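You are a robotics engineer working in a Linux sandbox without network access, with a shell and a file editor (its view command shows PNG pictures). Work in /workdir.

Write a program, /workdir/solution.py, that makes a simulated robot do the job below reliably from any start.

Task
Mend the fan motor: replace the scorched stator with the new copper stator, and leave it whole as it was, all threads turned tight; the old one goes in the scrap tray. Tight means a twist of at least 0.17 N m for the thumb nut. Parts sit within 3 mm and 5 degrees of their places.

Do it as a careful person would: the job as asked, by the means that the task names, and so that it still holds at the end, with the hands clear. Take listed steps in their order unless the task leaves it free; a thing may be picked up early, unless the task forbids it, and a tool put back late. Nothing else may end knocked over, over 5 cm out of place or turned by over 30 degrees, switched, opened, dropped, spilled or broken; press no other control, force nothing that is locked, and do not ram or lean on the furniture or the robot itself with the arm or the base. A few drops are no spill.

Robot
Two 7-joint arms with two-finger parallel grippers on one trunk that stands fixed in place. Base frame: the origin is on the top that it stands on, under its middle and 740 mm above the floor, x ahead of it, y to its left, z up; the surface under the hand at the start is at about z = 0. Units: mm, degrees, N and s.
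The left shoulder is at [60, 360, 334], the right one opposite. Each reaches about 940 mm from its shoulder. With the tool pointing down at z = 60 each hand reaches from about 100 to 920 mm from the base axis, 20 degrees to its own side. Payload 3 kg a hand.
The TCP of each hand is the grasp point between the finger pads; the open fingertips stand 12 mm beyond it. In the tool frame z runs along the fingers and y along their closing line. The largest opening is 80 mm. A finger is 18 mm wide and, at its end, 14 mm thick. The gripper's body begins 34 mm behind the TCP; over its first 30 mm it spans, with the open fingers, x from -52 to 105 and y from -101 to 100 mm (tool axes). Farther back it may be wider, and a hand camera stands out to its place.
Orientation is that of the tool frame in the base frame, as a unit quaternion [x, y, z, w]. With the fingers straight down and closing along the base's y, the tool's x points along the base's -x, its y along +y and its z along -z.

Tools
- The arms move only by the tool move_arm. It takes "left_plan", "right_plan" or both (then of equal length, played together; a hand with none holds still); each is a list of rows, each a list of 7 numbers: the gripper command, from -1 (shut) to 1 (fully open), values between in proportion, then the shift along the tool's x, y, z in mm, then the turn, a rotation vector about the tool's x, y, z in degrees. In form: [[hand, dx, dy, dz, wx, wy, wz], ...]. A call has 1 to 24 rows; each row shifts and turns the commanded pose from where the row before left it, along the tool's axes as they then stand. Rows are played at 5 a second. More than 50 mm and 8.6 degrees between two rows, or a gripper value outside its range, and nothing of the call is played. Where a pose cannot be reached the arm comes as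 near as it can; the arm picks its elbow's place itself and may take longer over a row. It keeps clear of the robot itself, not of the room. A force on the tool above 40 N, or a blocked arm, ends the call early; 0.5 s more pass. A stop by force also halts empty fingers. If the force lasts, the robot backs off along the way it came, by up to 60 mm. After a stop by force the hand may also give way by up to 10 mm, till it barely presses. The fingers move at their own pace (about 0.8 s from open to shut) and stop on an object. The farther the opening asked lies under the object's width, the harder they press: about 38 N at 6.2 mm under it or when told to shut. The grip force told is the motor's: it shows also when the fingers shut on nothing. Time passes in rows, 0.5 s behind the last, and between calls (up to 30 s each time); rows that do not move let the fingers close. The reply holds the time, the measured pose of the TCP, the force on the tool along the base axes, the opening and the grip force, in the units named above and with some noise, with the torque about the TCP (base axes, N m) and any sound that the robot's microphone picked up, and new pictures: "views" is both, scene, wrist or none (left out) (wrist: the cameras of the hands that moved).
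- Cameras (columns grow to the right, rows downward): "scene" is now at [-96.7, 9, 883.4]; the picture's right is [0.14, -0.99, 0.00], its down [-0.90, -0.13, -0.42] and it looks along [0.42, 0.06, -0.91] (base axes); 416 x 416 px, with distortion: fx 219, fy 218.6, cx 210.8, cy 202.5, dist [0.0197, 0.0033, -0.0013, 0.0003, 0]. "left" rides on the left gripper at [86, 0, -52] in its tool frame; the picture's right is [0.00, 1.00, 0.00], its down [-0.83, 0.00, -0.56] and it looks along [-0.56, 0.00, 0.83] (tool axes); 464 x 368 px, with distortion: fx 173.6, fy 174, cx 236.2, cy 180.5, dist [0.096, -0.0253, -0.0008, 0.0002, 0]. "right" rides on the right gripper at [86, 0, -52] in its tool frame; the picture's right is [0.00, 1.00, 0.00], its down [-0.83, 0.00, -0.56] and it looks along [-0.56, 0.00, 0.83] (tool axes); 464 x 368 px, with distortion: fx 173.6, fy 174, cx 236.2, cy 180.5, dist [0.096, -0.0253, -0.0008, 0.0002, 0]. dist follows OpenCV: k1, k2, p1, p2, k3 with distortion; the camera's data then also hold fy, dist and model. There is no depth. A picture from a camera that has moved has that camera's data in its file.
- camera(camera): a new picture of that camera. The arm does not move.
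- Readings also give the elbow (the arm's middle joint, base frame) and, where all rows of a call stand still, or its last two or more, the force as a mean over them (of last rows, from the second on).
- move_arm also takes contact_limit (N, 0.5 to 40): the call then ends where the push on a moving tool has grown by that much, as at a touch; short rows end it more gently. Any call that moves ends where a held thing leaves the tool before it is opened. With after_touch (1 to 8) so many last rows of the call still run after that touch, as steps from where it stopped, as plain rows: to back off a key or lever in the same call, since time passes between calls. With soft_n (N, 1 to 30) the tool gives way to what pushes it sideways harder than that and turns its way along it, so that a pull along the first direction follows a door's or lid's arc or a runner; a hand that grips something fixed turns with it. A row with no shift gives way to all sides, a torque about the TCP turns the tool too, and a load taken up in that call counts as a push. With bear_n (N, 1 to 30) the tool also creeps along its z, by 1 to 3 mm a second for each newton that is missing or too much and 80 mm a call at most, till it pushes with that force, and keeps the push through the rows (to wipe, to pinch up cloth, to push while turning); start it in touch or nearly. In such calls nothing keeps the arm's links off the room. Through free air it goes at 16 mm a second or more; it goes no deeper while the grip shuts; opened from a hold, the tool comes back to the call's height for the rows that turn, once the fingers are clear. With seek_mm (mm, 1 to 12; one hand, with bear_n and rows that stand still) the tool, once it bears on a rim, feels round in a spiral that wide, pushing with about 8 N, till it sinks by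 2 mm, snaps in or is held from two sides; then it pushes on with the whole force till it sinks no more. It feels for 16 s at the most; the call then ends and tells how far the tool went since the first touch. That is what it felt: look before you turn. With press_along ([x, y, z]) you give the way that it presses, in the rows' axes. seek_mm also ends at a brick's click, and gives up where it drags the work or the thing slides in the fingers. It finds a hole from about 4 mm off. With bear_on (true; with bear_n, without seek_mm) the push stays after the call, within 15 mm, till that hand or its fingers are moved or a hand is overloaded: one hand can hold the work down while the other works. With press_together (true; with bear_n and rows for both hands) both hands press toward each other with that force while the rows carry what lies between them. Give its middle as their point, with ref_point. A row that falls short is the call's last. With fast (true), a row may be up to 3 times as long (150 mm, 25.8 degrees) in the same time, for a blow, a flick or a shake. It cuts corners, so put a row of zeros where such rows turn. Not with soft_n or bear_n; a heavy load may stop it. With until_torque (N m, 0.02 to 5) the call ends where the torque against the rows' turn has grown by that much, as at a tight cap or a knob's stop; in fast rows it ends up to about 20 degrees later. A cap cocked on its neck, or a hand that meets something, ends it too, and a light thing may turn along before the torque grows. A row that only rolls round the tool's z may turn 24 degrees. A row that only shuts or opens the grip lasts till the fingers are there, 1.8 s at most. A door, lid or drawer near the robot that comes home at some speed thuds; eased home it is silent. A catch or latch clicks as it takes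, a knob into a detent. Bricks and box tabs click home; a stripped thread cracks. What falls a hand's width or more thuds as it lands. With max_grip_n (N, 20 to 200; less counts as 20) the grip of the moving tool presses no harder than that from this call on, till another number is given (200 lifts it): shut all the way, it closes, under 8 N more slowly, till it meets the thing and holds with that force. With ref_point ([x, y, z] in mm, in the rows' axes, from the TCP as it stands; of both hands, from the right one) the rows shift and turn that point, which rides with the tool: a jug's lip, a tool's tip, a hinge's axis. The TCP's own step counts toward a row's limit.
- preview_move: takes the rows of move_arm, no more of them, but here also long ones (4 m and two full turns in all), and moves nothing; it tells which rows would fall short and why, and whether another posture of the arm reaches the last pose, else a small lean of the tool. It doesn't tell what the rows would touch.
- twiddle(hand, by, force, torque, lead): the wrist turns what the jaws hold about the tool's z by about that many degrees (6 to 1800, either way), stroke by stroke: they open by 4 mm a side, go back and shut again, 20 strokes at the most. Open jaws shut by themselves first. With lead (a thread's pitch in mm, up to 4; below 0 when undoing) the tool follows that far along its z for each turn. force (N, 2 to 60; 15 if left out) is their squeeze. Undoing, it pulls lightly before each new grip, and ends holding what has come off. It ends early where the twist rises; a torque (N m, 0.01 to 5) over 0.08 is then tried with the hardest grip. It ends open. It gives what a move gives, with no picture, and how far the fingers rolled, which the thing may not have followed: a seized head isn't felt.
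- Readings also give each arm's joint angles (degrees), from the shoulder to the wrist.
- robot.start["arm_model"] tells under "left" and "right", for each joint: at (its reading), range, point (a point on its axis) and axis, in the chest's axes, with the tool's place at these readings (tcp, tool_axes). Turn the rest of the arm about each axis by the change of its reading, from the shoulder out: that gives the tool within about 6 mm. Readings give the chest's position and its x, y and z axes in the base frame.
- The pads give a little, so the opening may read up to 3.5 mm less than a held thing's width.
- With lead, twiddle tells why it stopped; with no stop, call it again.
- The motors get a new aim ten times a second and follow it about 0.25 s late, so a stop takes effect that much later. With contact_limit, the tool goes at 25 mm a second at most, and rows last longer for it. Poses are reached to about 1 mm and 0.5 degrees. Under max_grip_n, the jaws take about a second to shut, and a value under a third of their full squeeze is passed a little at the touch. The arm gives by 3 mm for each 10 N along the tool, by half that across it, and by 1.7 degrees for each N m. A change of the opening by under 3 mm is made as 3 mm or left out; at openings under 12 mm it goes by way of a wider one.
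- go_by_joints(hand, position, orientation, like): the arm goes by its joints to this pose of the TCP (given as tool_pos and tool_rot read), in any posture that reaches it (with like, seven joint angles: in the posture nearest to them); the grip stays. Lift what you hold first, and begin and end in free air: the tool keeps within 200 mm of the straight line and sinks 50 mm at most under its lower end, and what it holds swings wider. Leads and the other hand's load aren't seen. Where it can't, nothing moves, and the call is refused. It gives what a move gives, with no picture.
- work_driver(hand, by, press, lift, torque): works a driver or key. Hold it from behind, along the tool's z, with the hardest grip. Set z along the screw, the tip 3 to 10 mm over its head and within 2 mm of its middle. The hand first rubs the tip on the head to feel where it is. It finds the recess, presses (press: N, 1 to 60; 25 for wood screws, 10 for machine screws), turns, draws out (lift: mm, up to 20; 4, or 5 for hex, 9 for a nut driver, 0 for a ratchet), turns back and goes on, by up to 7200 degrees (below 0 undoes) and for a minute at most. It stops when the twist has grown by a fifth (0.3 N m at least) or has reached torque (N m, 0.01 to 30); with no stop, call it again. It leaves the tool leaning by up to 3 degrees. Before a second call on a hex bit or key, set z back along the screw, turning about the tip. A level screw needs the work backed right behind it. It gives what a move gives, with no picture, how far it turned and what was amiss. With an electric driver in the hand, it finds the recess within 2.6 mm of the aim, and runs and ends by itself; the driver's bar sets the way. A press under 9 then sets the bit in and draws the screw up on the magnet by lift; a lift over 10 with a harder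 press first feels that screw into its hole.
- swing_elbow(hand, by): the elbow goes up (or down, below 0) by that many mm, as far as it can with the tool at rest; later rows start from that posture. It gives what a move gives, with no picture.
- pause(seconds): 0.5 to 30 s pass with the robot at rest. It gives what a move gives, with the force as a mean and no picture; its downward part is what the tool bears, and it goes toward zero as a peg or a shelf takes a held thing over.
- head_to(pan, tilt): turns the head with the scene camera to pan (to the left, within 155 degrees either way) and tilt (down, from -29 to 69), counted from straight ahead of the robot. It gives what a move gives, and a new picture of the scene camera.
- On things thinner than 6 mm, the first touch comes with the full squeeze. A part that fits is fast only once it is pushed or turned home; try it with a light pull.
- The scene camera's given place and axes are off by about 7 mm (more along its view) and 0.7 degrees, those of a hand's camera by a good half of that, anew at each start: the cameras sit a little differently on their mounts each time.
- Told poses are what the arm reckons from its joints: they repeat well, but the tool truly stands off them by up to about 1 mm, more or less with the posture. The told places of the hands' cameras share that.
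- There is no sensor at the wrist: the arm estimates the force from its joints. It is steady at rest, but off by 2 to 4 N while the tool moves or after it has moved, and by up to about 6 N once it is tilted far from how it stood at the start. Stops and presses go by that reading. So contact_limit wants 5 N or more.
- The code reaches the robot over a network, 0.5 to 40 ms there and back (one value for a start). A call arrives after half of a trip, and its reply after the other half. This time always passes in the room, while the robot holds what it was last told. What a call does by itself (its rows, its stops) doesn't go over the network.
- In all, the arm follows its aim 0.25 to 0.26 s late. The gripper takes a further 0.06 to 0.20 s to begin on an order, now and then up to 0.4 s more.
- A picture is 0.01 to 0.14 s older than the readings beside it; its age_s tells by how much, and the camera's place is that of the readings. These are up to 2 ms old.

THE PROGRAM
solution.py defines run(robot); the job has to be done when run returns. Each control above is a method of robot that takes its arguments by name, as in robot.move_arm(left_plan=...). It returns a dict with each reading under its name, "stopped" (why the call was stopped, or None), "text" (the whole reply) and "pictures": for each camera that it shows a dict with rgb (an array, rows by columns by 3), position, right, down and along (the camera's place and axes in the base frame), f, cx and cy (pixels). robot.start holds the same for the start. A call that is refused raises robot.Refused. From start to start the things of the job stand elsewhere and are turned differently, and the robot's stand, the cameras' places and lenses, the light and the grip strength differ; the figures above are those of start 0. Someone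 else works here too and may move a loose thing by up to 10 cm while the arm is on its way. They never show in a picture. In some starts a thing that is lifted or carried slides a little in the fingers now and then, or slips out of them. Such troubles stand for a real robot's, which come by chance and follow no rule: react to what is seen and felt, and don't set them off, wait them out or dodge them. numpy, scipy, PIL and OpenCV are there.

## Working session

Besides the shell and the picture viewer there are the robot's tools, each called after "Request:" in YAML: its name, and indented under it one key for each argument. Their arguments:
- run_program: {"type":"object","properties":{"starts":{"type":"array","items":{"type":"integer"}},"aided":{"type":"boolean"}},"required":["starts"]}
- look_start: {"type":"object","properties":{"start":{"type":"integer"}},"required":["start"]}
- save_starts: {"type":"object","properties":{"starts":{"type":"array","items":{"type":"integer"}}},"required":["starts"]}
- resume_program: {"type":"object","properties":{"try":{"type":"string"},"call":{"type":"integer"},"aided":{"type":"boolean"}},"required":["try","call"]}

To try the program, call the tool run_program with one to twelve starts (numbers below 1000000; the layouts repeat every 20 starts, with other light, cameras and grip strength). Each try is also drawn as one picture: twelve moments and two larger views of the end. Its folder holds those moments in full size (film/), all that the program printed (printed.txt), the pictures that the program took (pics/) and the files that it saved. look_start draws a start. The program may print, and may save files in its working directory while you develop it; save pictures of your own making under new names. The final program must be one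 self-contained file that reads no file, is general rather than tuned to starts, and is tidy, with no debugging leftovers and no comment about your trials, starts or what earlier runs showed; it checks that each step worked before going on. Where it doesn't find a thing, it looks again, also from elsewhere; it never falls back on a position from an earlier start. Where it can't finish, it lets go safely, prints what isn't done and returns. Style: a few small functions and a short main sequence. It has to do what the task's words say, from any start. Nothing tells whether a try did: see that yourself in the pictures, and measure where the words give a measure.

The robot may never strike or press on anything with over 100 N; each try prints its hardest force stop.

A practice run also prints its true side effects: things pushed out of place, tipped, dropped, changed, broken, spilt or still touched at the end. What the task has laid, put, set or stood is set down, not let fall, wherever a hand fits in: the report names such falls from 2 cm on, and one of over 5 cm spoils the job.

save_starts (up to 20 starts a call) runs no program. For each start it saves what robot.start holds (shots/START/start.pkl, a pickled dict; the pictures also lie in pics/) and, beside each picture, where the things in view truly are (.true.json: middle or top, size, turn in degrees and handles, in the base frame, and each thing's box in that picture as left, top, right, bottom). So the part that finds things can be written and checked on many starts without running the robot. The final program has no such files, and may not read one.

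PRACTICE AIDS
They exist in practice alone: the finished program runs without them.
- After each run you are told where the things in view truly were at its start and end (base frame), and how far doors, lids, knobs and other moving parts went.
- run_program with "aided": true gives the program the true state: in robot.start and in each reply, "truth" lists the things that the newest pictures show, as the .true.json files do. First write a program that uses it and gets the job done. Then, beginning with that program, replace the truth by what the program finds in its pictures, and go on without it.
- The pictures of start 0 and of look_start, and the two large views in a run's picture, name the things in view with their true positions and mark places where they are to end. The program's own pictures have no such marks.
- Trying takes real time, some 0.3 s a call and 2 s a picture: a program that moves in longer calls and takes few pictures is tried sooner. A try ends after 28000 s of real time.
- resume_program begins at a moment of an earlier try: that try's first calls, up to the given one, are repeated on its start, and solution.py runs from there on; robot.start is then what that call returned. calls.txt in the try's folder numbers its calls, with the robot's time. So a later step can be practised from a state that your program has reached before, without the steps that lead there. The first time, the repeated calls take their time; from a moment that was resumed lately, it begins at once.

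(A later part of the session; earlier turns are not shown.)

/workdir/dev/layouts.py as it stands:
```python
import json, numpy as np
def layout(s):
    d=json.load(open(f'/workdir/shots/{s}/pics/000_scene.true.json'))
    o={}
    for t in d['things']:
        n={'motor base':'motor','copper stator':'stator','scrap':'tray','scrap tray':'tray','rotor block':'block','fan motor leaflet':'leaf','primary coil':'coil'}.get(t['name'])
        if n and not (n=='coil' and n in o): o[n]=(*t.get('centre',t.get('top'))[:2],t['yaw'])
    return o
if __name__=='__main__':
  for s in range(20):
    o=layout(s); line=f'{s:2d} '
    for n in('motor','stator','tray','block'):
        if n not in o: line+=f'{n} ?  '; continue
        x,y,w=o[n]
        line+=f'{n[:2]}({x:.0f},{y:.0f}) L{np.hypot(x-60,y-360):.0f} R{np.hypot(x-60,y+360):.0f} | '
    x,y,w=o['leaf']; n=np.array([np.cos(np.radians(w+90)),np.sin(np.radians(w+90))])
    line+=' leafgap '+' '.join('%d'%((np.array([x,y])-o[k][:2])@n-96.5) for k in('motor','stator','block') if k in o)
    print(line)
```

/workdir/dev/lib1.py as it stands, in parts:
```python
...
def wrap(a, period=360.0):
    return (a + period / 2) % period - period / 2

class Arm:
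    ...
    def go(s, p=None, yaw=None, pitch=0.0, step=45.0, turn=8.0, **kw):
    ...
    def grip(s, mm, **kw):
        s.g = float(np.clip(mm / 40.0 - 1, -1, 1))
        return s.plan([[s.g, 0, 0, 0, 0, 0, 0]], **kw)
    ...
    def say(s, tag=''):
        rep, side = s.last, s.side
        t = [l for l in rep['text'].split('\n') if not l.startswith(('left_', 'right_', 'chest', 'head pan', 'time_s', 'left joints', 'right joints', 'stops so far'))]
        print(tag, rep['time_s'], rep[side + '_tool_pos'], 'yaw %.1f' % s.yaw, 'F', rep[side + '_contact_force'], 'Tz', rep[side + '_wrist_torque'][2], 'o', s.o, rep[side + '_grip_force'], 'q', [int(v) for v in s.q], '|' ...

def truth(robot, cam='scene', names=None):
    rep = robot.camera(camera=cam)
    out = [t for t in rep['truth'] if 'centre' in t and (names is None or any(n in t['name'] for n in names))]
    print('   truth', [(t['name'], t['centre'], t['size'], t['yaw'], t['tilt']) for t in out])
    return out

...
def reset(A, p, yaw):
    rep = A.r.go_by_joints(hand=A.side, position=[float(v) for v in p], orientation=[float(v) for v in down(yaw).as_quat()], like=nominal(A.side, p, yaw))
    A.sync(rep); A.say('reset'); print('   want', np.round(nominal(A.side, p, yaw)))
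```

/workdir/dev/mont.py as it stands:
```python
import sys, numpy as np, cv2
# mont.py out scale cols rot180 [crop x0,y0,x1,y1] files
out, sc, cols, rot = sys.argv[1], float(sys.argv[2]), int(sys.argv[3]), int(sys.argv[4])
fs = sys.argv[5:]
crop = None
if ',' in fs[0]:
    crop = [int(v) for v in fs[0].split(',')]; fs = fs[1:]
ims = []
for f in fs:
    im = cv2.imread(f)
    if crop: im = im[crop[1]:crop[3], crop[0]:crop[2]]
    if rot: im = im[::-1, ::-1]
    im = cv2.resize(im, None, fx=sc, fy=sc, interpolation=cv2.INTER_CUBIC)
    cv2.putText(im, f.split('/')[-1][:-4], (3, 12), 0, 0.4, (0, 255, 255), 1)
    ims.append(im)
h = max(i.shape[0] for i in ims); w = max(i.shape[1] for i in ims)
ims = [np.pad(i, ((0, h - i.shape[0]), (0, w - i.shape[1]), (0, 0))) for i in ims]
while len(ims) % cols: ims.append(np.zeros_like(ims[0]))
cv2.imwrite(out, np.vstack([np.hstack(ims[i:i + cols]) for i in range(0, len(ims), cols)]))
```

Request:
resume_program:
  try: "runs/010_start0"
  call: 268

```text
start 0: the program ran to its end; ended at 563 s after 4 calls; force stops 0; side effects: mo nut1 is still touched; picture: runs/014_start0/film.png
truly, at the start (base frame, mm): motor base middle [255.0, 141.0, 52.0], turned -132.0 degrees; copper stator middle [314.0, -30.0, 20.0], turned 19.0 degrees; bearing bracket middle [255.0, 141.0, 82.0], turned -132.0 degrees; thumb nut middle [287.0, 176.0, 101.0], turned -132.0 degrees; thumb nut middle [223.0, 105.0, 101.0], turned -132.0 degrees; scorched stator middle [255.0, 141.0, 47.0], turned -132.0 degrees; scrap top [290.0, -170.0, 4.0], turned -90.0 degrees; fan motor leaflet middle [558.0, 180.0, 133.0], turned -100.0 degrees; rotor block middle [360.0, 270.0, 10.0], turned -90.0 degrees; scrap tray middle [290.0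, -170.0, 11.0], turned -90.0 degrees
truly, at the end (base frame, mm): motor base middle [255.0, 139.0, 52.0], turned -132.0 degrees; rotor middle [254.0, 140.0, 71.0], turned -132.0 degrees; bearing bracket middle [254.0, 140.0, 83.0], turned -132.0 degrees; thumb nut middle [200.0, -55.0, 7.0], turned -157.0 degrees; thumb nut middle [223.0, 104.0, 105.0], turned 26.0 degrees; scorched stator middle [290.0, -169.0, 24.0], turned 179.0 degrees; scrap top [290.0, -170.0, 4.0], turned -90.0 degrees; rotor block middle [358.0, 270.0, 10.0], turned -90.0 degrees; scrap tray middle [290.0, -170.0, 11.0], turned -90.0 degrees; fan motor leaflet middle [558.0, 180.0, 133.0], turned -100.0 degrees
open 560.8 [222.7, 103.2, 113.6] yaw 228.7 F [0.1, 0.1, -0.4] Tz -0.1 o 33.6 0.1 q [38, 15, 30, 138, -16, 29, -146] | 
['stops so far: 1, the hardest at 40 N']
roll 561.5 [222.7, 103.1, 113.6] yaw 228.7 F [0.0, 0.2, -0.4] Tz -0.11 o 33.6 0.0 q [38, 15, 30, 138, -16, 29, -146] | 
['stops so far: 1, the hardest at 40 N']
go 562.3 [223.5, 103.8, 112.1] yaw 229.2 F [-0.5, 0.3, 1.2] Tz -0.13 o 33.6 0.1 q [38, 15, 29, 138, -16, 28, -146] | 
['stops so far: 1, the hardest at 40 N']
shut 563.4 [223.3, 104.0, 112.1] yaw 229.2 F [-0.3, 0.7, 0.5] Tz -0.14 o 21.7 38.0 q [38, 15, 29, 138, -16, 28, -146] | 
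['stops so far: 1, the hardest at 40 N']
```

```bash
cd /workdir; cat > dev/e13.py <<'EOF'
def things(rep):
    return {t['name']: t for t in rep['truth'] if 'centre' in t}
def run(robot):
    L = Arm(robot, 'left'); A = Arm(robot, 'right')
    T = things(robot.start); T0 = dict(T)
    S = np.array(T['copper stator']['centre']) * [1, 1, 0]; M = np.array(T['motor base']['centre']) * [1, 1, 0]
    for a, s in ((L, 1), (A, -1)):
        a.go(a.p * [1, 1, 0] + [0, 0, 350]); a.go([400, 400 * s, 350])
    if np.hypot(S[0] - 60, S[1] + 360) < 310: A = L
    bearing = np.degrees(np.arctan2(S[1] - 360 * A.sgn, S[0] - 60)); mid = bearing - 45 * A.sgn
    def look():
        T.update(things(robot.camera(camera=A.side)))
        for n, t in T.items():
            if n in T0 and n != 'copper stator' and np.linalg.norm(np.subtract(t['centre'], T0[n]['centre'])) > 5 and n != 'thumb nut':
                print('MOVED', n, T0[n]['centre'], t['centre'], T0[n]['yaw'], t['yaw'], 'at', A.last['time_s']); T0[n] = t
        return T['copper stator']
    def pick_yaw(t):
        to = np.degrees(np.arctan2(*(M - S)[1::-1]))
        c = [mid + wrap(t['yaw'] - mid, 90) + k * 90 for k in (-1, 0, 1)]
        return min(c, key=lambda y: min(abs(wrap(y - to)), 30 + abs(wrap(y - to - 180))))
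    out = []
    for k in range(5):
        t = T['copper stator']; S = np.array(t['centre']) * [1, 1, 0]; yaw = pick_yaw(t)
        A.go(S + [0, 0, max(180, A.p[2])], yaw); A.go(S + [0, 0, 150]); t = look()
        for z in (90, 55):
            if np.linalg.norm(np.array(t['centre'][:2]) - S[:2]) > 3:
                print('MOVED stator', S, t['centre'], t['yaw'], 'tcp', A.p, A.last['time_s']); S = np.array(t['centre']) * [1, 1, 0]; A.go(A.p * [1, 1, 0] + [0, 0, 170]); A.go(S + [0, 0, 170], pick_yaw(t))
            A.go(S + [0, 0, z]); t = look()
        if t['tilt'] > 5: print('tilted', t); break
        A.go(S + [0, 0, 26], step=15); A.grip(0); line = 'g%.0f' % A.last[A.side + '_grip_force']
        way = (np.array([260, 0, 0]) - S); way = way / np.linalg.norm(way) * 100
        for p in (S + [0, 0, 26], S + [0, 0, 60], S + [0, 0, 170], S + way + [0, 0, 170], S + [0, 0, 170], S + [0, 0, 45]):
            rep = A.go(p, step=25); t = look()
            d = A.R.inv().apply(np.array(t['centre']) - A.p)
            line += ' (%.0f %.0f %.0f t%d)' % (*d, t['tilt'])
            if rep['stopped'] or A.o < 40:
                print(line, rep['stopped'], t['centre'], t['yaw'], t['tilt'], A.p); A.say(); line = ''; break
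        print(line)
        if A.o > 40: A.go(S + [0, 0, 15], contact_limit=7)
        A.grip(80); A.go(A.p * [1, 1, 0] + [0, 0, 180]); look()
EOF
cat dev/lib1.py dev/e13.py > solution.py
```

```text
(no output)
```

Request:
run_program:
  starts: [0,1,2,3,4,5]
  aided: true

```text
start 0: the program ran to its end; ended at 100 s after 129 calls; force stops 2, the hardest at 40 N; side effects: none; picture: runs/015_start0/film.png
truly, at the start (base frame, mm): motor base middle [255.0, 141.0, 52.0], turned -132.0 degrees; copper stator middle [314.0, -30.0, 20.0], turned 19.0 degrees; bearing bracket middle [255.0, 141.0, 82.0], turned -132.0 degrees; thumb nut middle [287.0, 176.0, 101.0], turned -132.0 degrees; thumb nut middle [223.0, 105.0, 101.0], turned -132.0 degrees; scorched stator middle [255.0, 141.0, 47.0], turned -132.0 degrees; scrap top [290.0, -170.0, 4.0], turned -90.0 degrees; fan motor leaflet middle [558.0, 180.0, 133.0], turned -100.0 degrees; rotor block middle [360.0, 270.0, 10.0], turned -90.0 degrees; scrap tray middle [290.0, -170.0, 11.0], turned -90.0 degrees
truly, at the end (base frame, mm): motor base middle [255.0, 141.0, 52.0], turned -132.0 degrees; copper stator middle [313.0, -28.0, 20.0], turned 19.0 degrees; rotor middle [255.0, 141.0, 71.0], turned -132.0 degrees; bearing bracket middle [255.0, 141.0, 82.0], turned -132.0 degrees; thumb nut middle [287.0, 176.0, 101.0], turned -132.0 degrees; thumb nut middle [223.0, 105.0, 101.0], turned -132.0 degrees; scorched stator middle [255.0, 141.0, 47.0], turned -132.0 degrees; scrap top [290.0, -170.0, 4.0], turned -90.0 degrees; scrap tray middle [290.0, -170.0, 11.0], turned -90.0 degrees; fan motor leaflet middle [558.0, 180.0, 133.0], turned -100.0 degrees; rotor block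 middle [360.0, 270.0, 10.0], turned -90.0 degrees; primary coil middle [340.0, -405.0, 14.0], turned -90.0 degrees; primary coil middle [250.0, -405.0, 14.0], turned -90.0 degrees
g38 (0 0 6 t0) (-0 0 6 t0) (-0 -0 6 t0) (0 0 6 t0) (-0 1 6 t0) (-0 -0 6 t0)
g38 (-0 1 6 t0) (-1 1 6 t0) (-1 0 6 t0) (-1 1 5 t0) (-1 -0 6 t0) (-1 0 6 t0)
g37 (-0 1 5 t0) (0 -0 5 t0) (-0 1 5 t1) (-0 1 5 t0) (0 0 5 t0) (0 1 5 t0)
g38 (0 0 6 t0) (1 0 6 t1) (0 0 6 t0) (0 1 6 t0) (-0 0 6 t0) (-0 0 7 t0)
g38 (1 0 5 t0) (0 0 5 t1) (1 -0 5 t0) (0 0 5 t0) (0 0 5 t0) (1 0 6 t0)

start 1: the program ran to its end; ended at 44 s after 54 calls; force stops 0; side effects: none; picture: runs/015_start1/film.png
truly, at the start (base frame, mm): motor base middle [325.0, -93.0, 52.0], turned -94.0 degrees; copper stator middle [164.0, -1.0, 20.0], turned 153.0 degrees; rotor middle [325.0, -93.0, 71.0], turned -94.0 degrees; bearing bracket middle [325.0, -93.0, 82.0], turned -94.0 degrees; thumb nut middle [329.0, -45.0, 101.0], turned -94.0 degrees; thumb nut middle [322.0, -141.0, 101.0], turned -94.0 degrees; scorched stator middle [325.0, -93.0, 47.0], turned -94.0 degrees; scrap top [170.0, -135.0, 4.0], turned -50.0 degrees; fan motor leaflet middle [562.0, 2.0, 133.0], turned -88.0 degrees; primary coil middle [290.0, -405.0, 14.0], turned -90.0 degrees; iron yoke middle [380.0, -540.0, 12.0], turned -90.0 degrees; fibre spacer middle [292.0, -498.0, 20.0], turned -90.0 degrees; fibre spacer middle [292.0, -582.0, 20.0], turned -90.0 degrees; spacer board middle [250.0, -540.0, 9.0], turned -90.0 degrees; rotor block middle [310.0, 270.0, 10.0], turned -90.0 degrees
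truly, at the end (base frame, mm): copper stator middle [142.0, -43.0, 28.0], turned 154.0 degrees; bearing bracket middle [325.0, -93.0, 82.0], turned -94.0 degrees; thumb nut middle [329.0, -45.0, 101.0], turned -94.0 degrees; thumb nut middle [322.0, -141.0, 101.0], turned -94.0 degrees; scrap top [172.0, -138.0, 4.0], turned -51.0 degrees; scrap tray middle [172.0, -138.0, 11.0], turned -51.0 degrees; rotor block middle [310.0, 270.0, 10.0], turned -90.0 degrees; primary coil middle [200.0, -405.0, 14.0], turned -90.0 degrees; primary coil middle [290.0, -405.0, 14.0], turned -90.0 degrees; fan motor leaflet middle [562.0, 2.0, 133.0], turned -88.0 degrees
g46 (-0 0 6 t0) (-0 0 6 t0) (-1 0 6 t0) (-1 1 5 t1) (-0 -1 5 t0) (0 0 5 t0)
g46 (-1 -0 7 t0) (-2 -0 7 t0) (-1 60 104 t111) stopped in row 4 (right hand): the held thing left the tool; the commanded pose is now the measured one [137.0, -53.0, 30.0] 154.0 111 [164.1   0.2 134.4]
 38.8 [164.1, 0.2, 134.4] yaw 153.2 F [0.3, 0.5, -0.7] Tz 0.02 o 0.0 6.4 q [42, -6, 32, 160, 7, 24, -84] | ['stopped in row 4 (right hand): the held thing left the tool; the commanded pose is now the measured one']

tilted {'name': 'copper stator', 'centre': [142.0, -43.0, 28.0], 'size': [56.0, 56.0, 40.0], 'yaw': 154.0, 'tilt': 90, 'foot_top_z': [0.0, 56.0]}

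start 2: the program ran to its end; ended at 106 s after 129 calls; force stops 0; side effects: none; picture: runs/015_start2/film.png
truly, at the start (base frame, mm): motor base middle [329.0, 26.0, 52.0], turned -60.0 degrees; copper stator middle [203.0, -127.0, 20.0], turned 124.0 degrees; bearing bracket middle [329.0, 26.0, 82.0], turned -60.0 degrees; thumb nut middle [305.0, 67.0, 101.0], turned -60.0 degrees; thumb nut middle [353.0, -16.0, 101.0], turned -60.0 degrees; scorched stator middle [329.0, 26.0, 47.0], turned -60.0 degrees; scrap top [240.0, -270.0, 4.0], turned -90.0 degrees; fan motor leaflet middle [526.0, -65.0, 133.0], turned -87.0 degrees; rotor block middle [310.0, 170.0, 10.0], turned -90.0 degrees; primary coil middle [290.0, -505.0, 14.0], turned -90.0 degrees; iron yoke middle [380.0, -640.0, 12.0], turned -90.0 degrees
truly, at the end (base frame, mm): motor base middle [329.0, 26.0, 52.0], turned -60.0 degrees; copper stator middle [203.0, -130.0, 20.0], turned 124.0 degrees; scrap top [240.0, -270.0, 4.0], turned -90.0 degrees; scrap tray middle [240.0, -270.0, 11.0], turned -90.0 degrees; fan motor leaflet middle [526.0, -65.0, 133.0], turned -87.0 degrees; rotor block middle [310.0, 170.0, 10.0], turned -90.0 degrees; primary coil middle [290.0, -505.0, 14.0], turned -90.0 degrees; fibre spacer middle [292.0, -598.0, 20.0], turned -90.0 degrees; primary coil middle [200.0, -505.0, 14.0], turned -90.0 degrees; iron yoke middle [380.0, -640.0, 12.0], turned -90.0 degrees; fibre spacer middle [208.0, -598.0, 20.0], turned -90.0 degrees; spacer board middle [250.0, -640.0, 9.0], turned -90.0 degrees; fibre spacer middle [292.0, -682.0, 20.0], turned -90.0 degrees
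MOVED primary coil [290.0, -505.0, 14.0] [200.0, -505.0, 14.0] -90.0 -90.0 at 12.8
g35 (-0 0 6 t0) (-0 1 5 t1) (-1 1 6 t0) (-1 1 5 t0) (-0 1 5 t0) (-0 1 6 t0)
g35 (-1 1 5 t0) (-0 1 5 t0) (-0 1 5 t0) (-1 0 5 t0) (0 1 5 t0) (0 1 6 t0)
g35 (1 1 5 t0) (-0 0 5 t0) (-0 0 6 t0) (0 1 5 t0) (-0 1 5 t1) (-0 0 5 t0)
g35 (-0 0 6 t0) (-1 0 6 t1) (-1 1 6 t1) (-1 1 6 t1) (-2 1 5 t1) (-1 0 6 t0)
g35 (0 0 6 t1) (-0 0 6 t1) (-0 0 5 t0) (-0 1 6 t0) (-0 0 6 t0) (-0 0 6 t0)

start 3: the program ran to its end; ended at 100 s after 129 calls; force stops 0; side effects: none; picture: runs/015_start3/film.png
truly, at the start (base frame, mm): motor base middle [328.0, 31.0, 52.0], turned -117.0 degrees; copper stator middle [190.0, 109.0, 20.0], turned -106.0 degrees; bearing bracket middle [328.0, 31.0, 82.0], turned -117.0 degrees; thumb nut middle [350.0, 74.0, 101.0], turned -117.0 degrees; thumb nut middle [306.0, -11.0, 101.0], turned -117.0 degrees; scorched stator middle [328.0, 31.0, 47.0], turned -117.0 degrees; scrap top [112.0, -154.0, 4.0], turned -42.0 degrees; fan motor leaflet middle [534.0, 99.0, 133.0], turned -91.0 degrees; rotor block middle [310.0, 220.0, 10.0], turned -90.0 degrees
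truly, at the end (base frame, mm): motor base middle [328.0, 31.0, 52.0], turned -117.0 degrees; copper stator middle [192.0, 112.0, 20.0], turned -106.0 degrees; scorched stator middle [328.0, 31.0, 47.0], turned -117.0 degrees; scrap top [112.0, -154.0, 4.0], turned -42.0 degrees; rotor block middle [310.0, 220.0, 10.0], turned -90.0 degrees; scrap tray middle [112.0, -154.0, 11.0], turned -42.0 degrees; fan motor leaflet middle [534.0, 99.0, 133.0], turned -91.0 degrees
g40 (-0 -0 6 t1) (-1 -0 5 t0) (-1 -1 5 t0) (-1 -1 5 t0) (-1 -0 5 t1) (-1 -0 5 t1)
g41 (0 -0 6 t0) (1 -1 6 t1) (1 -1 6 t1) (1 -1 5 t0) (0 -1 6 t1) (1 -1 6 t0)
g41 (-0 -1 6 t1) (-1 -1 6 t0) (-0 -0 6 t0) (-1 -1 5 t0) (-1 -0 6 t1) (-0 -0 5 t0)
g40 (-0 -0 6 t0) (-1 -1 6 t0) (-0 -0 7 t1) (-0 -1 6 t0) (-1 -1 6 t0) (-0 -0 6 t1)
g40 (1 -1 6 t0) (1 -1 6 t0) (1 0 6 t0) (1 -1 6 t0) (1 0 6 t1) (0 -0 6 t0)

start 4: the program ran to its end; ended at 97 s after 120 calls; force stops 1, the hardest at 40 N; side effects: none; picture: runs/015_start4/film.png
truly, at the start (base frame, mm): motor base middle [350.0, 82.0, 52.0], turned -113.0 degrees; copper stator middle [195.0, 81.0, 20.0], turned -16.0 degrees; bearing bracket middle [350.0, 82.0, 82.0], turned -113.0 degrees; thumb nut middle [369.0, 126.0, 101.0], turned -113.0 degrees; thumb nut middle [331.0, 38.0, 101.0], turned -113.0 degrees; scorched stator middle [350.0, 82.0, 47.0], turned -113.0 degrees; scrap top [187.0, -114.0, 4.0], turned 146.0 degrees; fan motor leaflet middle [556.0, 171.0, 133.0], turned -87.0 degrees; rotor block middle [360.0, 270.0, 10.0], turned -90.0 degrees; primary coil middle [340.0, -405.0, 14.0], turned -90.0 degrees; scrap tray middle [187.0, -114.0, 11.0], turned 146.0 degrees; primary coil middle [250.0, -405.0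, 14.0], turned -90.0 degrees; fibre spacer middle [342.0, -498.0, 20.0], turned -90.0 degrees
truly, at the end (base frame, mm): motor base middle [351.0, 82.0, 52.0], turned -114.0 degrees; copper stator middle [253.0, 167.0, 20.0], turned -32.0 degrees; rotor middle [351.0, 82.0, 71.0], turned -115.0 degrees; bearing bracket middle [351.0, 82.0, 82.0], turned -114.0 degrees; thumb nut middle [371.0, 126.0, 101.0], turned -114.0 degrees; scorched stator middle [351.0, 82.0, 47.0], turned -114.0 degrees; scrap top [187.0, -114.0, 4.0], turned 146.0 degrees; rotor block middle [360.0, 270.0, 10.0], turned -90.0 degrees; fan motor leaflet middle [556.0, 171.0, 133.0], turned -87.0 degrees; scrap tray middle [187.0, -114.0, 11.0], turned 146.0 degrees
MOVED primary coil [250.0, -405.0, 14.0] [340.0, -405.0, 14.0] -90.0 -90.0 at 19.3
g39 (-0 0 6 t0) (0 -0 6 t0) (-0 -0 5 t0) (-0 -0 6 t0) (-0 0 5 t0) (-1 0 6 t1)
MOVED stator [195.  81.   0.] [206.0, 96.0, 20.0] -16.0 tcp [194.8  80.8  89.9] 29.0
g21 (-21 54 5 t0) None [242.0, 142.0, 20.0] -8.0 0 [206.5  96.1  25.5]
 35.6 [206.5, 96.1, 25.5] yaw -16.0 F [-0.4, -0.2, 1.5] Tz 0.0 o 0.0 21.1 q [55, 27, 13, 138, -22, 16, 104] | 

g39 (1 -0 11 t0) (1 -0 11 t5) (1 1 11 t4) (2 -0 11 t2) (2 -0 10 t2) (1 -0 10 t2)
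g39 (2 0 9 t0) (2 0 9 t5) (2 0 10 t2) (2 -0 9 t2) (2 0 9 t2) (1 0 10 t2)
g39 (2 -0 8 t0) (2 0 8 t3) (1 0 7 t1) (2 -0 8 t1) (2 -0 8 t1) (2 0 7 t1)

start 5: the program ran to its end; ended at 103 s after 130 calls; force stops 0; side effects: none; picture: runs/015_start5/film.png
truly, at the start (base frame, mm): motor base middle [150.0, 51.0, 52.0], turned -80.0 degrees; copper stator middle [298.0, -19.0, 20.0], turned 18.0 degrees; bearing bracket middle [150.0, 51.0, 82.0], turned -80.0 degrees; thumb nut middle [141.0, 98.0, 101.0], turned -80.0 degrees; thumb nut middle [158.0, 3.0, 101.0], turned -80.0 degrees; scorched stator middle [150.0, 51.0, 47.0], turned -80.0 degrees; scrap top [290.0, -170.0, 4.0], turned -90.0 degrees; fan motor leaflet middle [579.0, 51.0, 133.0], turned -91.0 degrees; rotor block middle [360.0, 270.0, 10.0], turned -90.0 degrees; scrap tray middle [290.0, -170.0, 11.0], turned -90.0 degrees
truly, at the end (base frame, mm): motor base middle [150.0, 51.0, 52.0], turned -80.0 degrees; copper stator middle [297.0, -18.0, 20.0], turned 18.0 degrees; rotor middle [150.0, 51.0, 71.0], turned -80.0 degrees; bearing bracket middle [150.0, 51.0, 82.0], turned -80.0 degrees; thumb nut middle [141.0, 98.0, 101.0], turned -80.0 degrees; thumb nut middle [158.0, 3.0, 101.0], turned -80.0 degrees; scorched stator middle [150.0, 51.0, 47.0], turned -80.0 degrees; scrap top [290.0, -170.0, 4.0], turned -90.0 degrees; scrap tray middle [290.0, -170.0, 11.0], turned -90.0 degrees; fan motor leaflet middle [579.0, 51.0, 133.0], turned -91.0 degrees; rotor block middle [360.0, 270.0, 10.0], turned -90.0 degrees; primary coil middle [340.0, -405.0, 14.0], turned -90.0 degrees; primary coil middle [250.0, -405.0, 14.0], turned -90.0 degrees
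g39 (-1 -1 6 t1) (-0 -1 6 t0) (-1 -0 6 t0) (-1 -0 6 t0) (-0 -0 6 t1) (-0 -0 5 t0)
g39 (-1 -0 6 t0) (-1 0 6 t0) (-1 -1 6 t0) (-1 -0 6 t0) (-0 -0 6 t0) (-1 0 6 t0)
g39 (-0 0 7 t0) (-0 -0 6 t1) (-0 -0 7 t1) (-0 0 6 t0) (-0 -0 6 t0) (-1 -0 7 t1)
g39 (-0 0 6 t0) (-1 -0 6 t1) (-1 -0 6 t0) (-1 -0 6 t0) (-1 -0 6 t0) (0 0 6 t0)
g39 (1 -0 6 t0) (1 -0 6 t0) (1 -0 6 t0) (1 -0 5 t0) (1 -0 6 t1) (0 -1 6 t0)
```

```bash
cd /workdir; sed -n 38,50p runs/015_start1/calls.txt | tr '\n' ';'
cat > dev/e14.py <<'EOF'
def run(robot):
    A = Arm(robot, 'right'); A.say()
    for k in range(12):
        rep = A.go(A.p * [0, 0, 1] + [164, 0, 10], step=10, views='wrist')
        t = [t for t in rep['truth'] if t['name'] == 'copper stator']
        if t: print(rep['time_s'], A.p, A.o, rep['right_grip_force'], np.round(A.R.inv().apply(np.array(t[0]['centre']) - A.p)), t[0]['tilt'], rep['stopped'])
        if rep['stopped']: break
    print(rep['text'][-200:])
    robot.pause(seconds=2); truth(robot, 'right', ['copper'])
EOF
cat dev/lib1.py dev/e14.py > solution.py
```

```text
38 35.9 s move_arm;39 36.6 s move_arm;40 36.6 s camera;41 37.5 s move_arm;42 37.5 s camera;43 38.8 s move_arm;44 38.8 s camera;45 40.1 s move_arm;46 41.0 s move_arm;47 41.0 s camera;48 41.9 s move_arm;49 42.6 s move_arm;50 42.7 s camera;
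```

Request:
resume_program:
  try: "runs/015_start1"
  call: 42
  aided: true

```text
start 1: the program ran to its end; ended at 43 s after 5 calls; force stops 0; side effects: none; picture: runs/016_start1/film.png
truly, at the start (base frame, mm): motor base middle [325.0, -93.0, 52.0], turned -94.0 degrees; copper stator middle [164.0, -1.0, 20.0], turned 153.0 degrees; rotor middle [325.0, -93.0, 71.0], turned -94.0 degrees; bearing bracket middle [325.0, -93.0, 82.0], turned -94.0 degrees; thumb nut middle [329.0, -45.0, 101.0], turned -94.0 degrees; thumb nut middle [322.0, -141.0, 101.0], turned -94.0 degrees; scorched stator middle [325.0, -93.0, 47.0], turned -94.0 degrees; scrap top [170.0, -135.0, 4.0], turned -50.0 degrees; fan motor leaflet middle [562.0, 2.0, 133.0], turned -88.0 degrees; primary coil middle [290.0, -405.0, 14.0], turned -90.0 degrees; iron yoke middle [380.0, -540.0, 12.0], turned -90.0 degrees; fibre spacer middle [292.0, -498.0, 20.0], turned -90.0 degrees; fibre spacer middle [292.0, -582.0, 20.0], turned -90.0 degrees; spacer board middle [250.0, -540.0, 9.0], turned -90.0 degrees; rotor block middle [310.0, 270.0, 10.0], turned -90.0 degrees
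truly, at the end (base frame, mm): copper stator middle [161.0, -8.0, 20.0], turned 148.0 degrees; bearing bracket middle [325.0, -93.0, 82.0], turned -94.0 degrees; scrap top [170.0, -135.0, 4.0], turned -50.0 degrees; scrap tray middle [170.0, -135.0, 11.0], turned -50.0 degrees; rotor block middle [310.0, 270.0, 10.0], turned -90.0 degrees; fan motor leaflet middle [562.0, 2.0, 133.0], turned -88.0 degrees; primary coil middle [200.0, -405.0, 14.0], turned -90.0 degrees; primary coil middle [290.0, -405.0, 14.0], turned -90.0 degrees
 37.5 [164.5, -0.9, 59.0] yaw 153.0 F [-0.6, 1.1, -5.0] Tz 0.06 o 55.8 45.7 q [48, 11, 20, 158, -21, 11, -64] | ['taken']
38.5 [163.8   0.4  69.2] 55.8 45.8 [-2.  0.  6.] 0 None
39.5 [164.    0.5  79.9] 50.8 0.1 [ 1.  9. 60.] 0 None
40.2 [ 1.636e+02 -1.000e-01  8.010e+01] 0.0 35.3 [ 1.  8. 60.] 0 stopped in row 1 (right hand): the held thing left the tool; the commanded pose is now the measured one
0]
chest axes: [[1.0, 0.0, 0.0], [0.0, 1.0, 0.0], [0.0, 0.0, 1.0]]
head pan, tilt: [-18.6, 67.3]
stopped in row 1 (right hand): the held thing left the tool; the commanded pose is now the measured one
   truth [('copper stator', [161.0, -8.0, 20.0], [56.0, 56.0, 40.0], 148.0, 0)]
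```

```bash
cd /workdir; cat > dev/vis.py <<'EOF'
from collections import namedtuple
import cv2
import numpy as np
from scipy.optimize import least_squares
from scipy.spatial.transform import Rotation as Rot

# An upright prism with rounded corners; a hollow one is a hole, of which only the mouth is seen.
Prism = namedtuple("Prism", "length width corner z0 z1 x hollow", defaults=(0.0, False))


def disc(diameter, z0, z1, x=0.0, hollow=False):
    return Prism(diameter, diameter, diameter / 2, z0, z1, x, hollow)


def outline(prism, spacing):
    """Points round a prism, with their outward normals (2D)."""
    a, b, r = prism.length / 2 - prism.corner, prism.width / 2 - prism.corner, prism.corner
    points, normals = [], []
    for k, (sx, sy) in enumerate(((1, 1), (-1, 1), (-1, -1), (1, -1))):
        n = max(int(1.6 * r / spacing), 3 if a + b == 0 else int(r > 1))
        turn = (k + (np.arange(n) + 0.5) / max(n, 1)) * np.pi / 2
        arc = np.c_[np.cos(turn), np.sin(turn)]
        side = np.array([-sx * (k % 2 == 1), 0.0]) * 0
        start, end = np.array([sx * a, sy * b]), np.array([-sy * a, sx * b])
        out = np.array([np.cos((k + 1) * np.pi / 2), np.sin((k + 1) * np.pi / 2)])
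        m = int(np.linalg.norm(end - start) / spacing)
        points += [start + r * arc, start + r * out + np.outer((np.arange(m) + 0.5) / max(m, 1), end - start)]
        normals += [arc, np.tile(out, (m, 1))]
    return np.vstack(points) + (prism.x, 0), np.vstack(normals)


def inside(prism, p):
    q = np.abs(p[..., :2] - (prism.x, 0)) - (prism.length / 2 - prism.corner, prism.width / 2 - prism.corner)
    gap = np.linalg.norm(np.maximum(q, 0), axis=-1) + np.minimum(q.max(-1), 0) - prism.corner
    skin = -0.2 if prism.hollow else 0.2
    return (gap < -skin) & (p[..., 2] > prism.z0 + skin) & (p[..., 2] < prism.z1 - skin)


def seen_edges(shape, eye, spacing=3.0):
    """Points and directions of the edges that an eye (in the shape's frame) sees."""
    points, ways = [], []
    for prism in shape:
        xy, normal = outline(prism, spacing)
        for z in (prism.z1,) if prism.hollow else (prism.z0, prism.z1):
            points.append(np.c_[xy, np.full(len(xy), z)])
            ways.append(np.c_[-normal[:, 1], normal[:, 0], np.zeros(len(xy))])
        if not prism.hollow:
            xy = outline(prism, 0.4)[0]
            to, ahead = xy - eye[:2], np.array([prism.x, 0]) - eye[:2]
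            bearing = np.arctan2(to @ (-ahead[1], ahead[0]), to @ ahead)
            z = np.arange(prism.z0 + spacing / 2, prism.z1 - 1, spacing)
            for k in (bearing.argmin(), bearing.argmax()) if np.ptp(bearing) < 2.5 else ():
                points.append(np.c_[np.tile(xy[k], (len(z), 1)), z])
                ways.append(np.tile((0.0, 0.0, 1.0), (len(z), 1)))
    points, ways = np.vstack(points), np.vstack(ways)
    sight = (eye - points) / np.linalg.norm(eye - points, axis=1, keepdims=True)
    ray = points[:, None] + sight[:, None] * np.r_[1:12, 12:110:2.5][:, None]
    filled = np.zeros(ray.shape[:2], bool)
    for prism in shape:
        filled = filled & ~inside(prism, ray) if prism.hollow else filled | inside(prism, ray)
    clear = ~filled.any(1)
    return points[clear], ways[clear]


class View:
    def __init__(self, picture):
        self.rgb = picture["rgb"]
        self.place = np.array(picture["position"], float)
        self.axes = Rot.from_matrix(np.c_[picture["right"], picture["down"], picture["along"]])
        self.focal = np.array([picture["f"], picture.get("fy", picture["f"])])
        self.middle = np.array([picture["cx"], picture["cy"]])
        self.dist = np.array(picture.get("dist", np.zeros(5)), float)
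        self.free = np.ones(self.rgb.shape[:2], np.uint8)
        rgb = cv2.GaussianBlur(self.rgb.astype(np.float32), (0, 0), 0.6)
        r, g, b = np.moveaxis(rgb, 2, 0)
        tones = np.dstack([(r + g + b) / 3, r - b, (r + b) / 2 - g])
        self.level = cv2.GaussianBlur(tones[..., 0], (0, 0), 4) + 25
        self.slope = [cv2.Scharr(tones, -1, dx, 1 - dx) / 32 for dx in (1, 0)]

    def eye(self, mount):
        return self.place + self.axes.apply(mount[:3]), self.axes * Rot.from_rotvec(mount[3:], degrees=True)

    def project(self, points, mount):
        place, axes = self.eye(mount)
        p = (points - place) @ axes.as_matrix()
        x, y = np.moveaxis(p[..., :2] / np.maximum(p[..., 2:], 1.0), -1, 0)
        k1, k2, p1, p2, k3 = self.dist
        rr = np.minimum(x * x + y * y, 3.0)
        scale = 1 + rr * (k1 + rr * (k2 + rr * k3))
        u = x * scale + 2 * p1 * x * y + p2 * (rr + 2 * x * x)
        v = y * scale + 2 * p2 * x * y + p1 * (rr + 2 * y * y)
        return np.stack([u, v], -1) * self.focal + self.middle

    def edge_strength(self, uv, normal):
        across = sample(self.slope[0], uv) * normal[..., :1] + sample(self.slope[1], uv) * normal[..., 1:]
        return np.linalg.norm(across, axis=-1) / sample(self.level, uv)


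def sample(image, uv, how=cv2.INTER_CUBIC):
    flat = uv.reshape(-1, 2).astype(np.float32)
    padded = np.resize(flat, (-(-len(flat) // 512), 512, 2))
    values = cv2.remap(image, padded, None, how, borderMode=cv2.BORDER_REPLICATE)
    return values.reshape(-1, *image.shape[2:])[:len(flat)].reshape(*uv.shape[:-1], *image.shape[2:])


def placed(points, pose):
    """pose: x, y, z, yaw and two lean angles"""
    return pose[:3] + attitude(pose).apply(points)


def attitude(pose):
    return Rot.from_euler("ZYX", pose[3:], degrees=True)


def visible(view, mount, shape, pose, spacing=3.0):
    eye = attitude(pose).inv().apply(view.eye(mount)[0] - pose[:3])
    points, ways = seen_edges(shape, eye, spacing)
    uv = view.project(placed(points, pose), mount)
    along = view.project(placed(points + 0.1 * ways, pose), mount) - uv
    normal = along[:, ::-1] * (1, -1) / np.maximum(np.linalg.norm(along, axis=1, keepdims=True), 1e-9)
    h, w = view.free.shape
    ok = (uv > 4).all(1) & (uv < (w - 5, h - 5)).all(1) & (sample(view.free, uv, cv2.INTER_NEAREST) > 0)
    return points[ok], uv[ok], normal[ok]


def match(view, uv, normal, reach):
    """For each point, the way along its normal to the best edge nearby, and a weight."""
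    steps = np.arange(-reach - 0.5, reach + 0.6, 0.5)
    s = view.edge_strength(uv[:, None] + steps[:, None] * normal[:, None], normal[:, None])
    peak = (s[:, 1:-1] >= s[:, :-2]) & (s[:, 1:-1] > s[:, 2:])
    merit = peak * np.sqrt(s[:, 1:-1]) * np.exp(-0.5 * (steps[1:-1] / reach) ** 2)
    k, rows = merit.argmax(1) + 1, np.arange(len(uv))
    before, top, after = s[rows, k - 1], s[rows, k], s[rows, k + 1]
    shift = steps[k] + 0.25 * (after - before) / np.maximum(2 * top - before - after, 1e-6)
    weight = peak.any(1) * top ** 2 / (top ** 2 + 0.04 ** 2)
    return np.clip(shift, -reach - 1, reach + 1), weight
EOF
sed -i '/side = np.array(\[-sx/d' dev/vis.py
cat > dev/tools.py <<'EOF'
import json, sys, numpy as np, cv2
sys.path.insert(0, '/workdir/dev')
def load(run, name):
    base = f'/workdir/runs/{run}/pics/{name}'
    d = json.load(open(base + '.json')); d['rgb'] = cv2.imread(base + '.png')[..., ::-1].copy()
    return d
def overlay(view, uvs, scale=4, margin=12, box=None, gain=1.5, text=''):
    uv = np.vstack(uvs)
    x0, y0, x1, y1 = box or (*np.maximum(uv.min(0) - margin, 0).astype(int), *(uv.max(0) + margin).astype(int))
    im = np.clip(view.rgb[y0:y1, x0:x1, ::-1] * gain, 0, 255).astype(np.uint8)
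    im = cv2.resize(im, None, fx=scale, fy=scale, interpolation=cv2.INTER_CUBIC)
    for k, u in enumerate(uvs):
        for p in u: cv2.circle(im, tuple(np.round((p - (x0, y0) + 0.5) * scale - 0.5).astype(int)), 1, [(0, 255, 0), (0, 0, 255), (255, 0, 255)][k % 3], -1)
    cv2.putText(im, text, (3, 12), 0, 0.45, (0, 255, 255), 1)
    return im
def tile(ims, cols, out='/workdir/pics/m.png'):
    h = max(i.shape[0] for i in ims); w = max(i.shape[1] for i in ims)
    ims = [np.pad(i, ((0, h - i.shape[0]), (0, w - i.shape[1]), (0, 0))) for i in ims]
    while len(ims) % cols: ims.append(np.zeros_like(ims[0]))
    cv2.imwrite(out, np.vstack([np.hstack(ims[i:i + cols]) for i in range(0, len(ims), cols)]))
EOF
cat > dev/dims.py <<'EOF'
from tools import *
from vis import *
def fit_dims(obs, make, dims, free, mount, poses, fit_mount=True, reaches=(3, 2, 1.5, 1.2, 1.2), pose_free=(0, 1, 3)):
    """obs: (view, shape name, pose key). Fits dims, mount and poses."""
    keys = list(poses)
    def unpack(x):
        d = dict(dims); d.update(zip(free, x[:len(free)])); i = len(free)
        m = x[i:i + 6] if fit_mount else mount; i += 6
        P = {}
        for k in keys:
            p = np.array(poses[k], float); p[list(pose_free)] = x[i:i + len(pose_free)]; i += len(pose_free); P[k] = p
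        return d, m, P
    x = np.r_[[dims[k] for k in free], mount, np.concatenate([np.array(poses[k], float)[list(pose_free)] for k in keys])]
    x0 = x.copy()
    for reach in reaches:
        d, m, P = unpack(x); rowsJ, rowsr, rowsw = [], [], []
        for view, name, key in obs:
            shape = make(d)[name]
            pts, uv, nrm = visible(view, m, shape, P[key], 2.0)
            sh, w = match(view, uv, nrm, reach)
            J = np.zeros((len(pts), len(x)))
            # owner prism of each point
            def attach(shape):
                best = np.full(len(pts), 1e9); own = np.zeros(len(pts), int); lvl = np.zeros(len(pts)); N = np.zeros((len(pts), 2))
                for i, pr in enumerate(shape):
                    q = np.abs(pts[:, :2] - (pr.x, 0)) - (pr.length / 2 - pr.corner, pr.width / 2 - pr.corner)
                    g = np.abs(np.linalg.norm(np.maximum(q, 0), axis=-1) + np.minimum(q.max(-1), 0) - pr.corner) + np.maximum(0, np.maximum(pr.z0 - pts[:, 2], pts[:, 2] - pr.z1))
                    b = g < best - 1e-6; best[b] = g[b]; own[b] = i
                return own
            own = attach(shape)
            for j in range(len(x)):
                y = x.copy(); y[j] += 0.05; d2, m2, P2 = unpack(y); p2 = pts.copy()
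                if j < len(free):
                    for i, (a, b) in enumerate(zip(shape, make(d2)[name])):
                        if a == b: continue
                        s = own == i; q = pts[s] - (a.x, 0, 0)
                        core = np.clip(q[:, :2], (-(a.length / 2 - a.corner), -(a.width / 2 - a.corner)), (a.length / 2 - a.corner, a.width / 2 - a.corner))
                        out = q[:, :2] - core; n = out / np.maximum(np.linalg.norm(out, axis=1, keepdims=True), 1e-9)
                        core2 = core + np.sign(n) * ((b.length - a.length) / 2 - b.corner + a.corner, (b.width - a.width) / 2 - b.corner + a.corner)
                        p2[s, :2] = core2 + n * b.corner + (b.x, 0); p2[s, 2] = b.z0 + (q[:, 2] - a.z0) / (a.z1 - a.z0) * (b.z1 - b.z0)
                J[:, j] = ((view.project(placed(p2, P2[key]), m2) - uv) * nrm).sum(1) / 0.05
            rowsJ.append(J); rowsr.append(sh); rowsw.append(w)
        J, r, w = np.vstack(rowsJ), np.concatenate(rowsr), np.concatenate(rowsw)
        dx = np.zeros(len(x))
        for it in range(8):
            ww = w / (1 + ((r - J @ dx) / (0.25 * reach)) ** 2)
            H = J.T @ (J * ww[:, None]) + np.eye(len(x)) * 0.3
            dx = np.linalg.solve(H, J.T @ (ww * r) + 0.3 * (x0 - x) * 0.1)
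        x = x + dx
    d, m, P = unpack(x)
    sd = np.sqrt(np.diag(np.linalg.inv(H))) * 0.4
    print('rms', np.sqrt((ww * (r - J @ dx) ** 2).sum() / ww.sum()).round(2), 'mount', m.round(2), {k: v[:4].round(2).tolist() for k, v in P.items()})
    print(' '.join('%s=%.1f(%.1f)' % (k, d[k], sd[i]) for i, k in enumerate(free)))
    return d, m, P
D = dict(pl=124, pw=92, pc=2, pz=10, hw=66, hc=1, hz=39, iw=57, lz=35, rw=52, bd=18, bz=24, bi=9, fl=112, fw=14, fz=18, sx=48, hex=10.5, hexz=88, sd=6, sz=104,
         sw=56, sc=5, s0=35, s1=59, wd=50, wz=66, wi=35, fan=44, f0=69, f1=71, cd=18, c0=77, c1=87, shaft=8, rz=124,
         kl=120, kw=40, kc=9, k0=88, k1=94, hub=26, hubz=107, hh=10, kh=8, legx=29, legl=8, legw=24, nd=23, n0=94, n1=108, nh=6.5, bw=70, bc=3, bh=9, body=31, b0=33, b1=61)
def make(d):
    g = type('G', (), d)
    base = [Prism(g.pl, g.pw, g.pc, 0, g.pz), Prism(g.fl, g.fw, 0.5, g.pz, g.fz), Prism(g.hw, g.hw, g.hc, g.pz, g.hz), Prism(g.iw, g.iw, 0.5, g.lz, g.hz, 0, True), disc(g.rw, g.pz, g.lz, 0, True), disc(g.bd, g.pz, g.bz), disc(g.bi, g.pz, g.bz, 0, True)]
    for s in (-1, 1): base += [disc(g.hex, g.fz, g.hexz, s * g.sx), disc(g.sd, g.hexz, g.sz, s * g.sx)]
    st = lambda z: [disc(g.wd, 27 + z, g.s0 + z), Prism(g.sw, g.sw, g.sc, g.s0 + z, g.s1 + z), disc(g.wd, g.s1 + z, g.wz + z), disc(g.wi, 27 + z, g.wz + z, 0, True)]
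    ro = lambda z: [disc(g.shaft, 18 + z, g.b0 + z), disc(g.body, g.b0 + z, g.b1 + z), disc(g.fan, g.f0 + z, g.f1 + z), disc(g.cd, g.c0 + z, g.c1 + z), disc(g.shaft, g.c1 + z, g.rz + z)]
    br = lambda z: [Prism(g.legl, g.legw, 0.5, 58 + z, g.k0 + z, s * g.legx) for s in (-1, 1)] + [Prism(g.kl, g.kw, g.kc, g.k0 + z, g.k1 + z), disc(g.hub, g.k1 + z, g.hubz + z), disc(g.hh, g.k0 + z, g.hubz + z, 0, True)] + [disc(g.kh, g.k0 + z, g.k1 + z, s * g.sx, True) for s in (-1, 1)]
    nut = lambda z, x: [disc(g.nd, g.n0 + z, g.n1 + z, x), disc(g.nh, g.n0 + z + 10, g.n1 + z, x, True)]
    block = [Prism(g.bw, g.bw, g.bc, 0, 20), disc(g.bh, 2, 20, 0, True)]
    return dict(base=base, open=base + st(0) + ro(0), whole=base + st(0) + br(0) + ro(0) + nut(0, g.sx) + nut(0, -g.sx), stator=st(-27), block=block, parked=block + ro(-16), bracket=br(-58), nut=nut(-94, 0), rotor=ro(-18), withst=base + st(0))
def show(obs, d, m, P, cols=3, scale=4):
    tile([overlay(v, [visible(v, m, make(d)[n], P[k], 3.0)[1]], scale) for v, n, k in obs], cols)
def V(run, name):
    v = View(load(run, name)); v.free[322:] = 0
    return v
EOF
cat > dev/t1.py <<'EOF'
from dims import *
obs = [(V('008_start0', f'{n}_right'), 'base', 'M') for n in (186, 187, 188, 189, 190)]
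poses = dict(M=[255, 140, 0, -131, 0, 0])
d, m, P = fit_dims(obs, make, D, [], np.zeros(6), poses, reaches=(6, 5, 4, 3, 2))
d, m, P = fit_dims(obs, make, D, 'pz hw hz iw lz rw bd bz bi fl fw fz hex hexz'.split(), m, P)
show(obs, d, m, P)
EOF
cd dev; time python3 t1.py
```

```text
rms 0.55 mount [ 0.77 -1.94 -5.12 -0.33 -0.08  0.08] {'M': [255.63, 140.04, 0.0, -131.6]}

rms 0.26 mount [ 1.63 -0.25 -7.11 -0.02 -0.32  0.27] {'M': [255.42, 140.07, 0.0, -131.94]}
pz=15.3(0.1) hw=66.8(0.0) hz=39.8(0.1) iw=57.6(0.1) lz=34.8(0.1) rw=47.4(0.1) bd=20.2(0.1) bz=24.3(0.1) bi=5.7(0.2) fl=111.8(0.2) fw=17.7(0.1) fz=21.2(0.1) hex=10.3(0.0) hexz=88.1(0.1)
real	0m3.912s
user	0m4.370s
sys	0m0.137s
```

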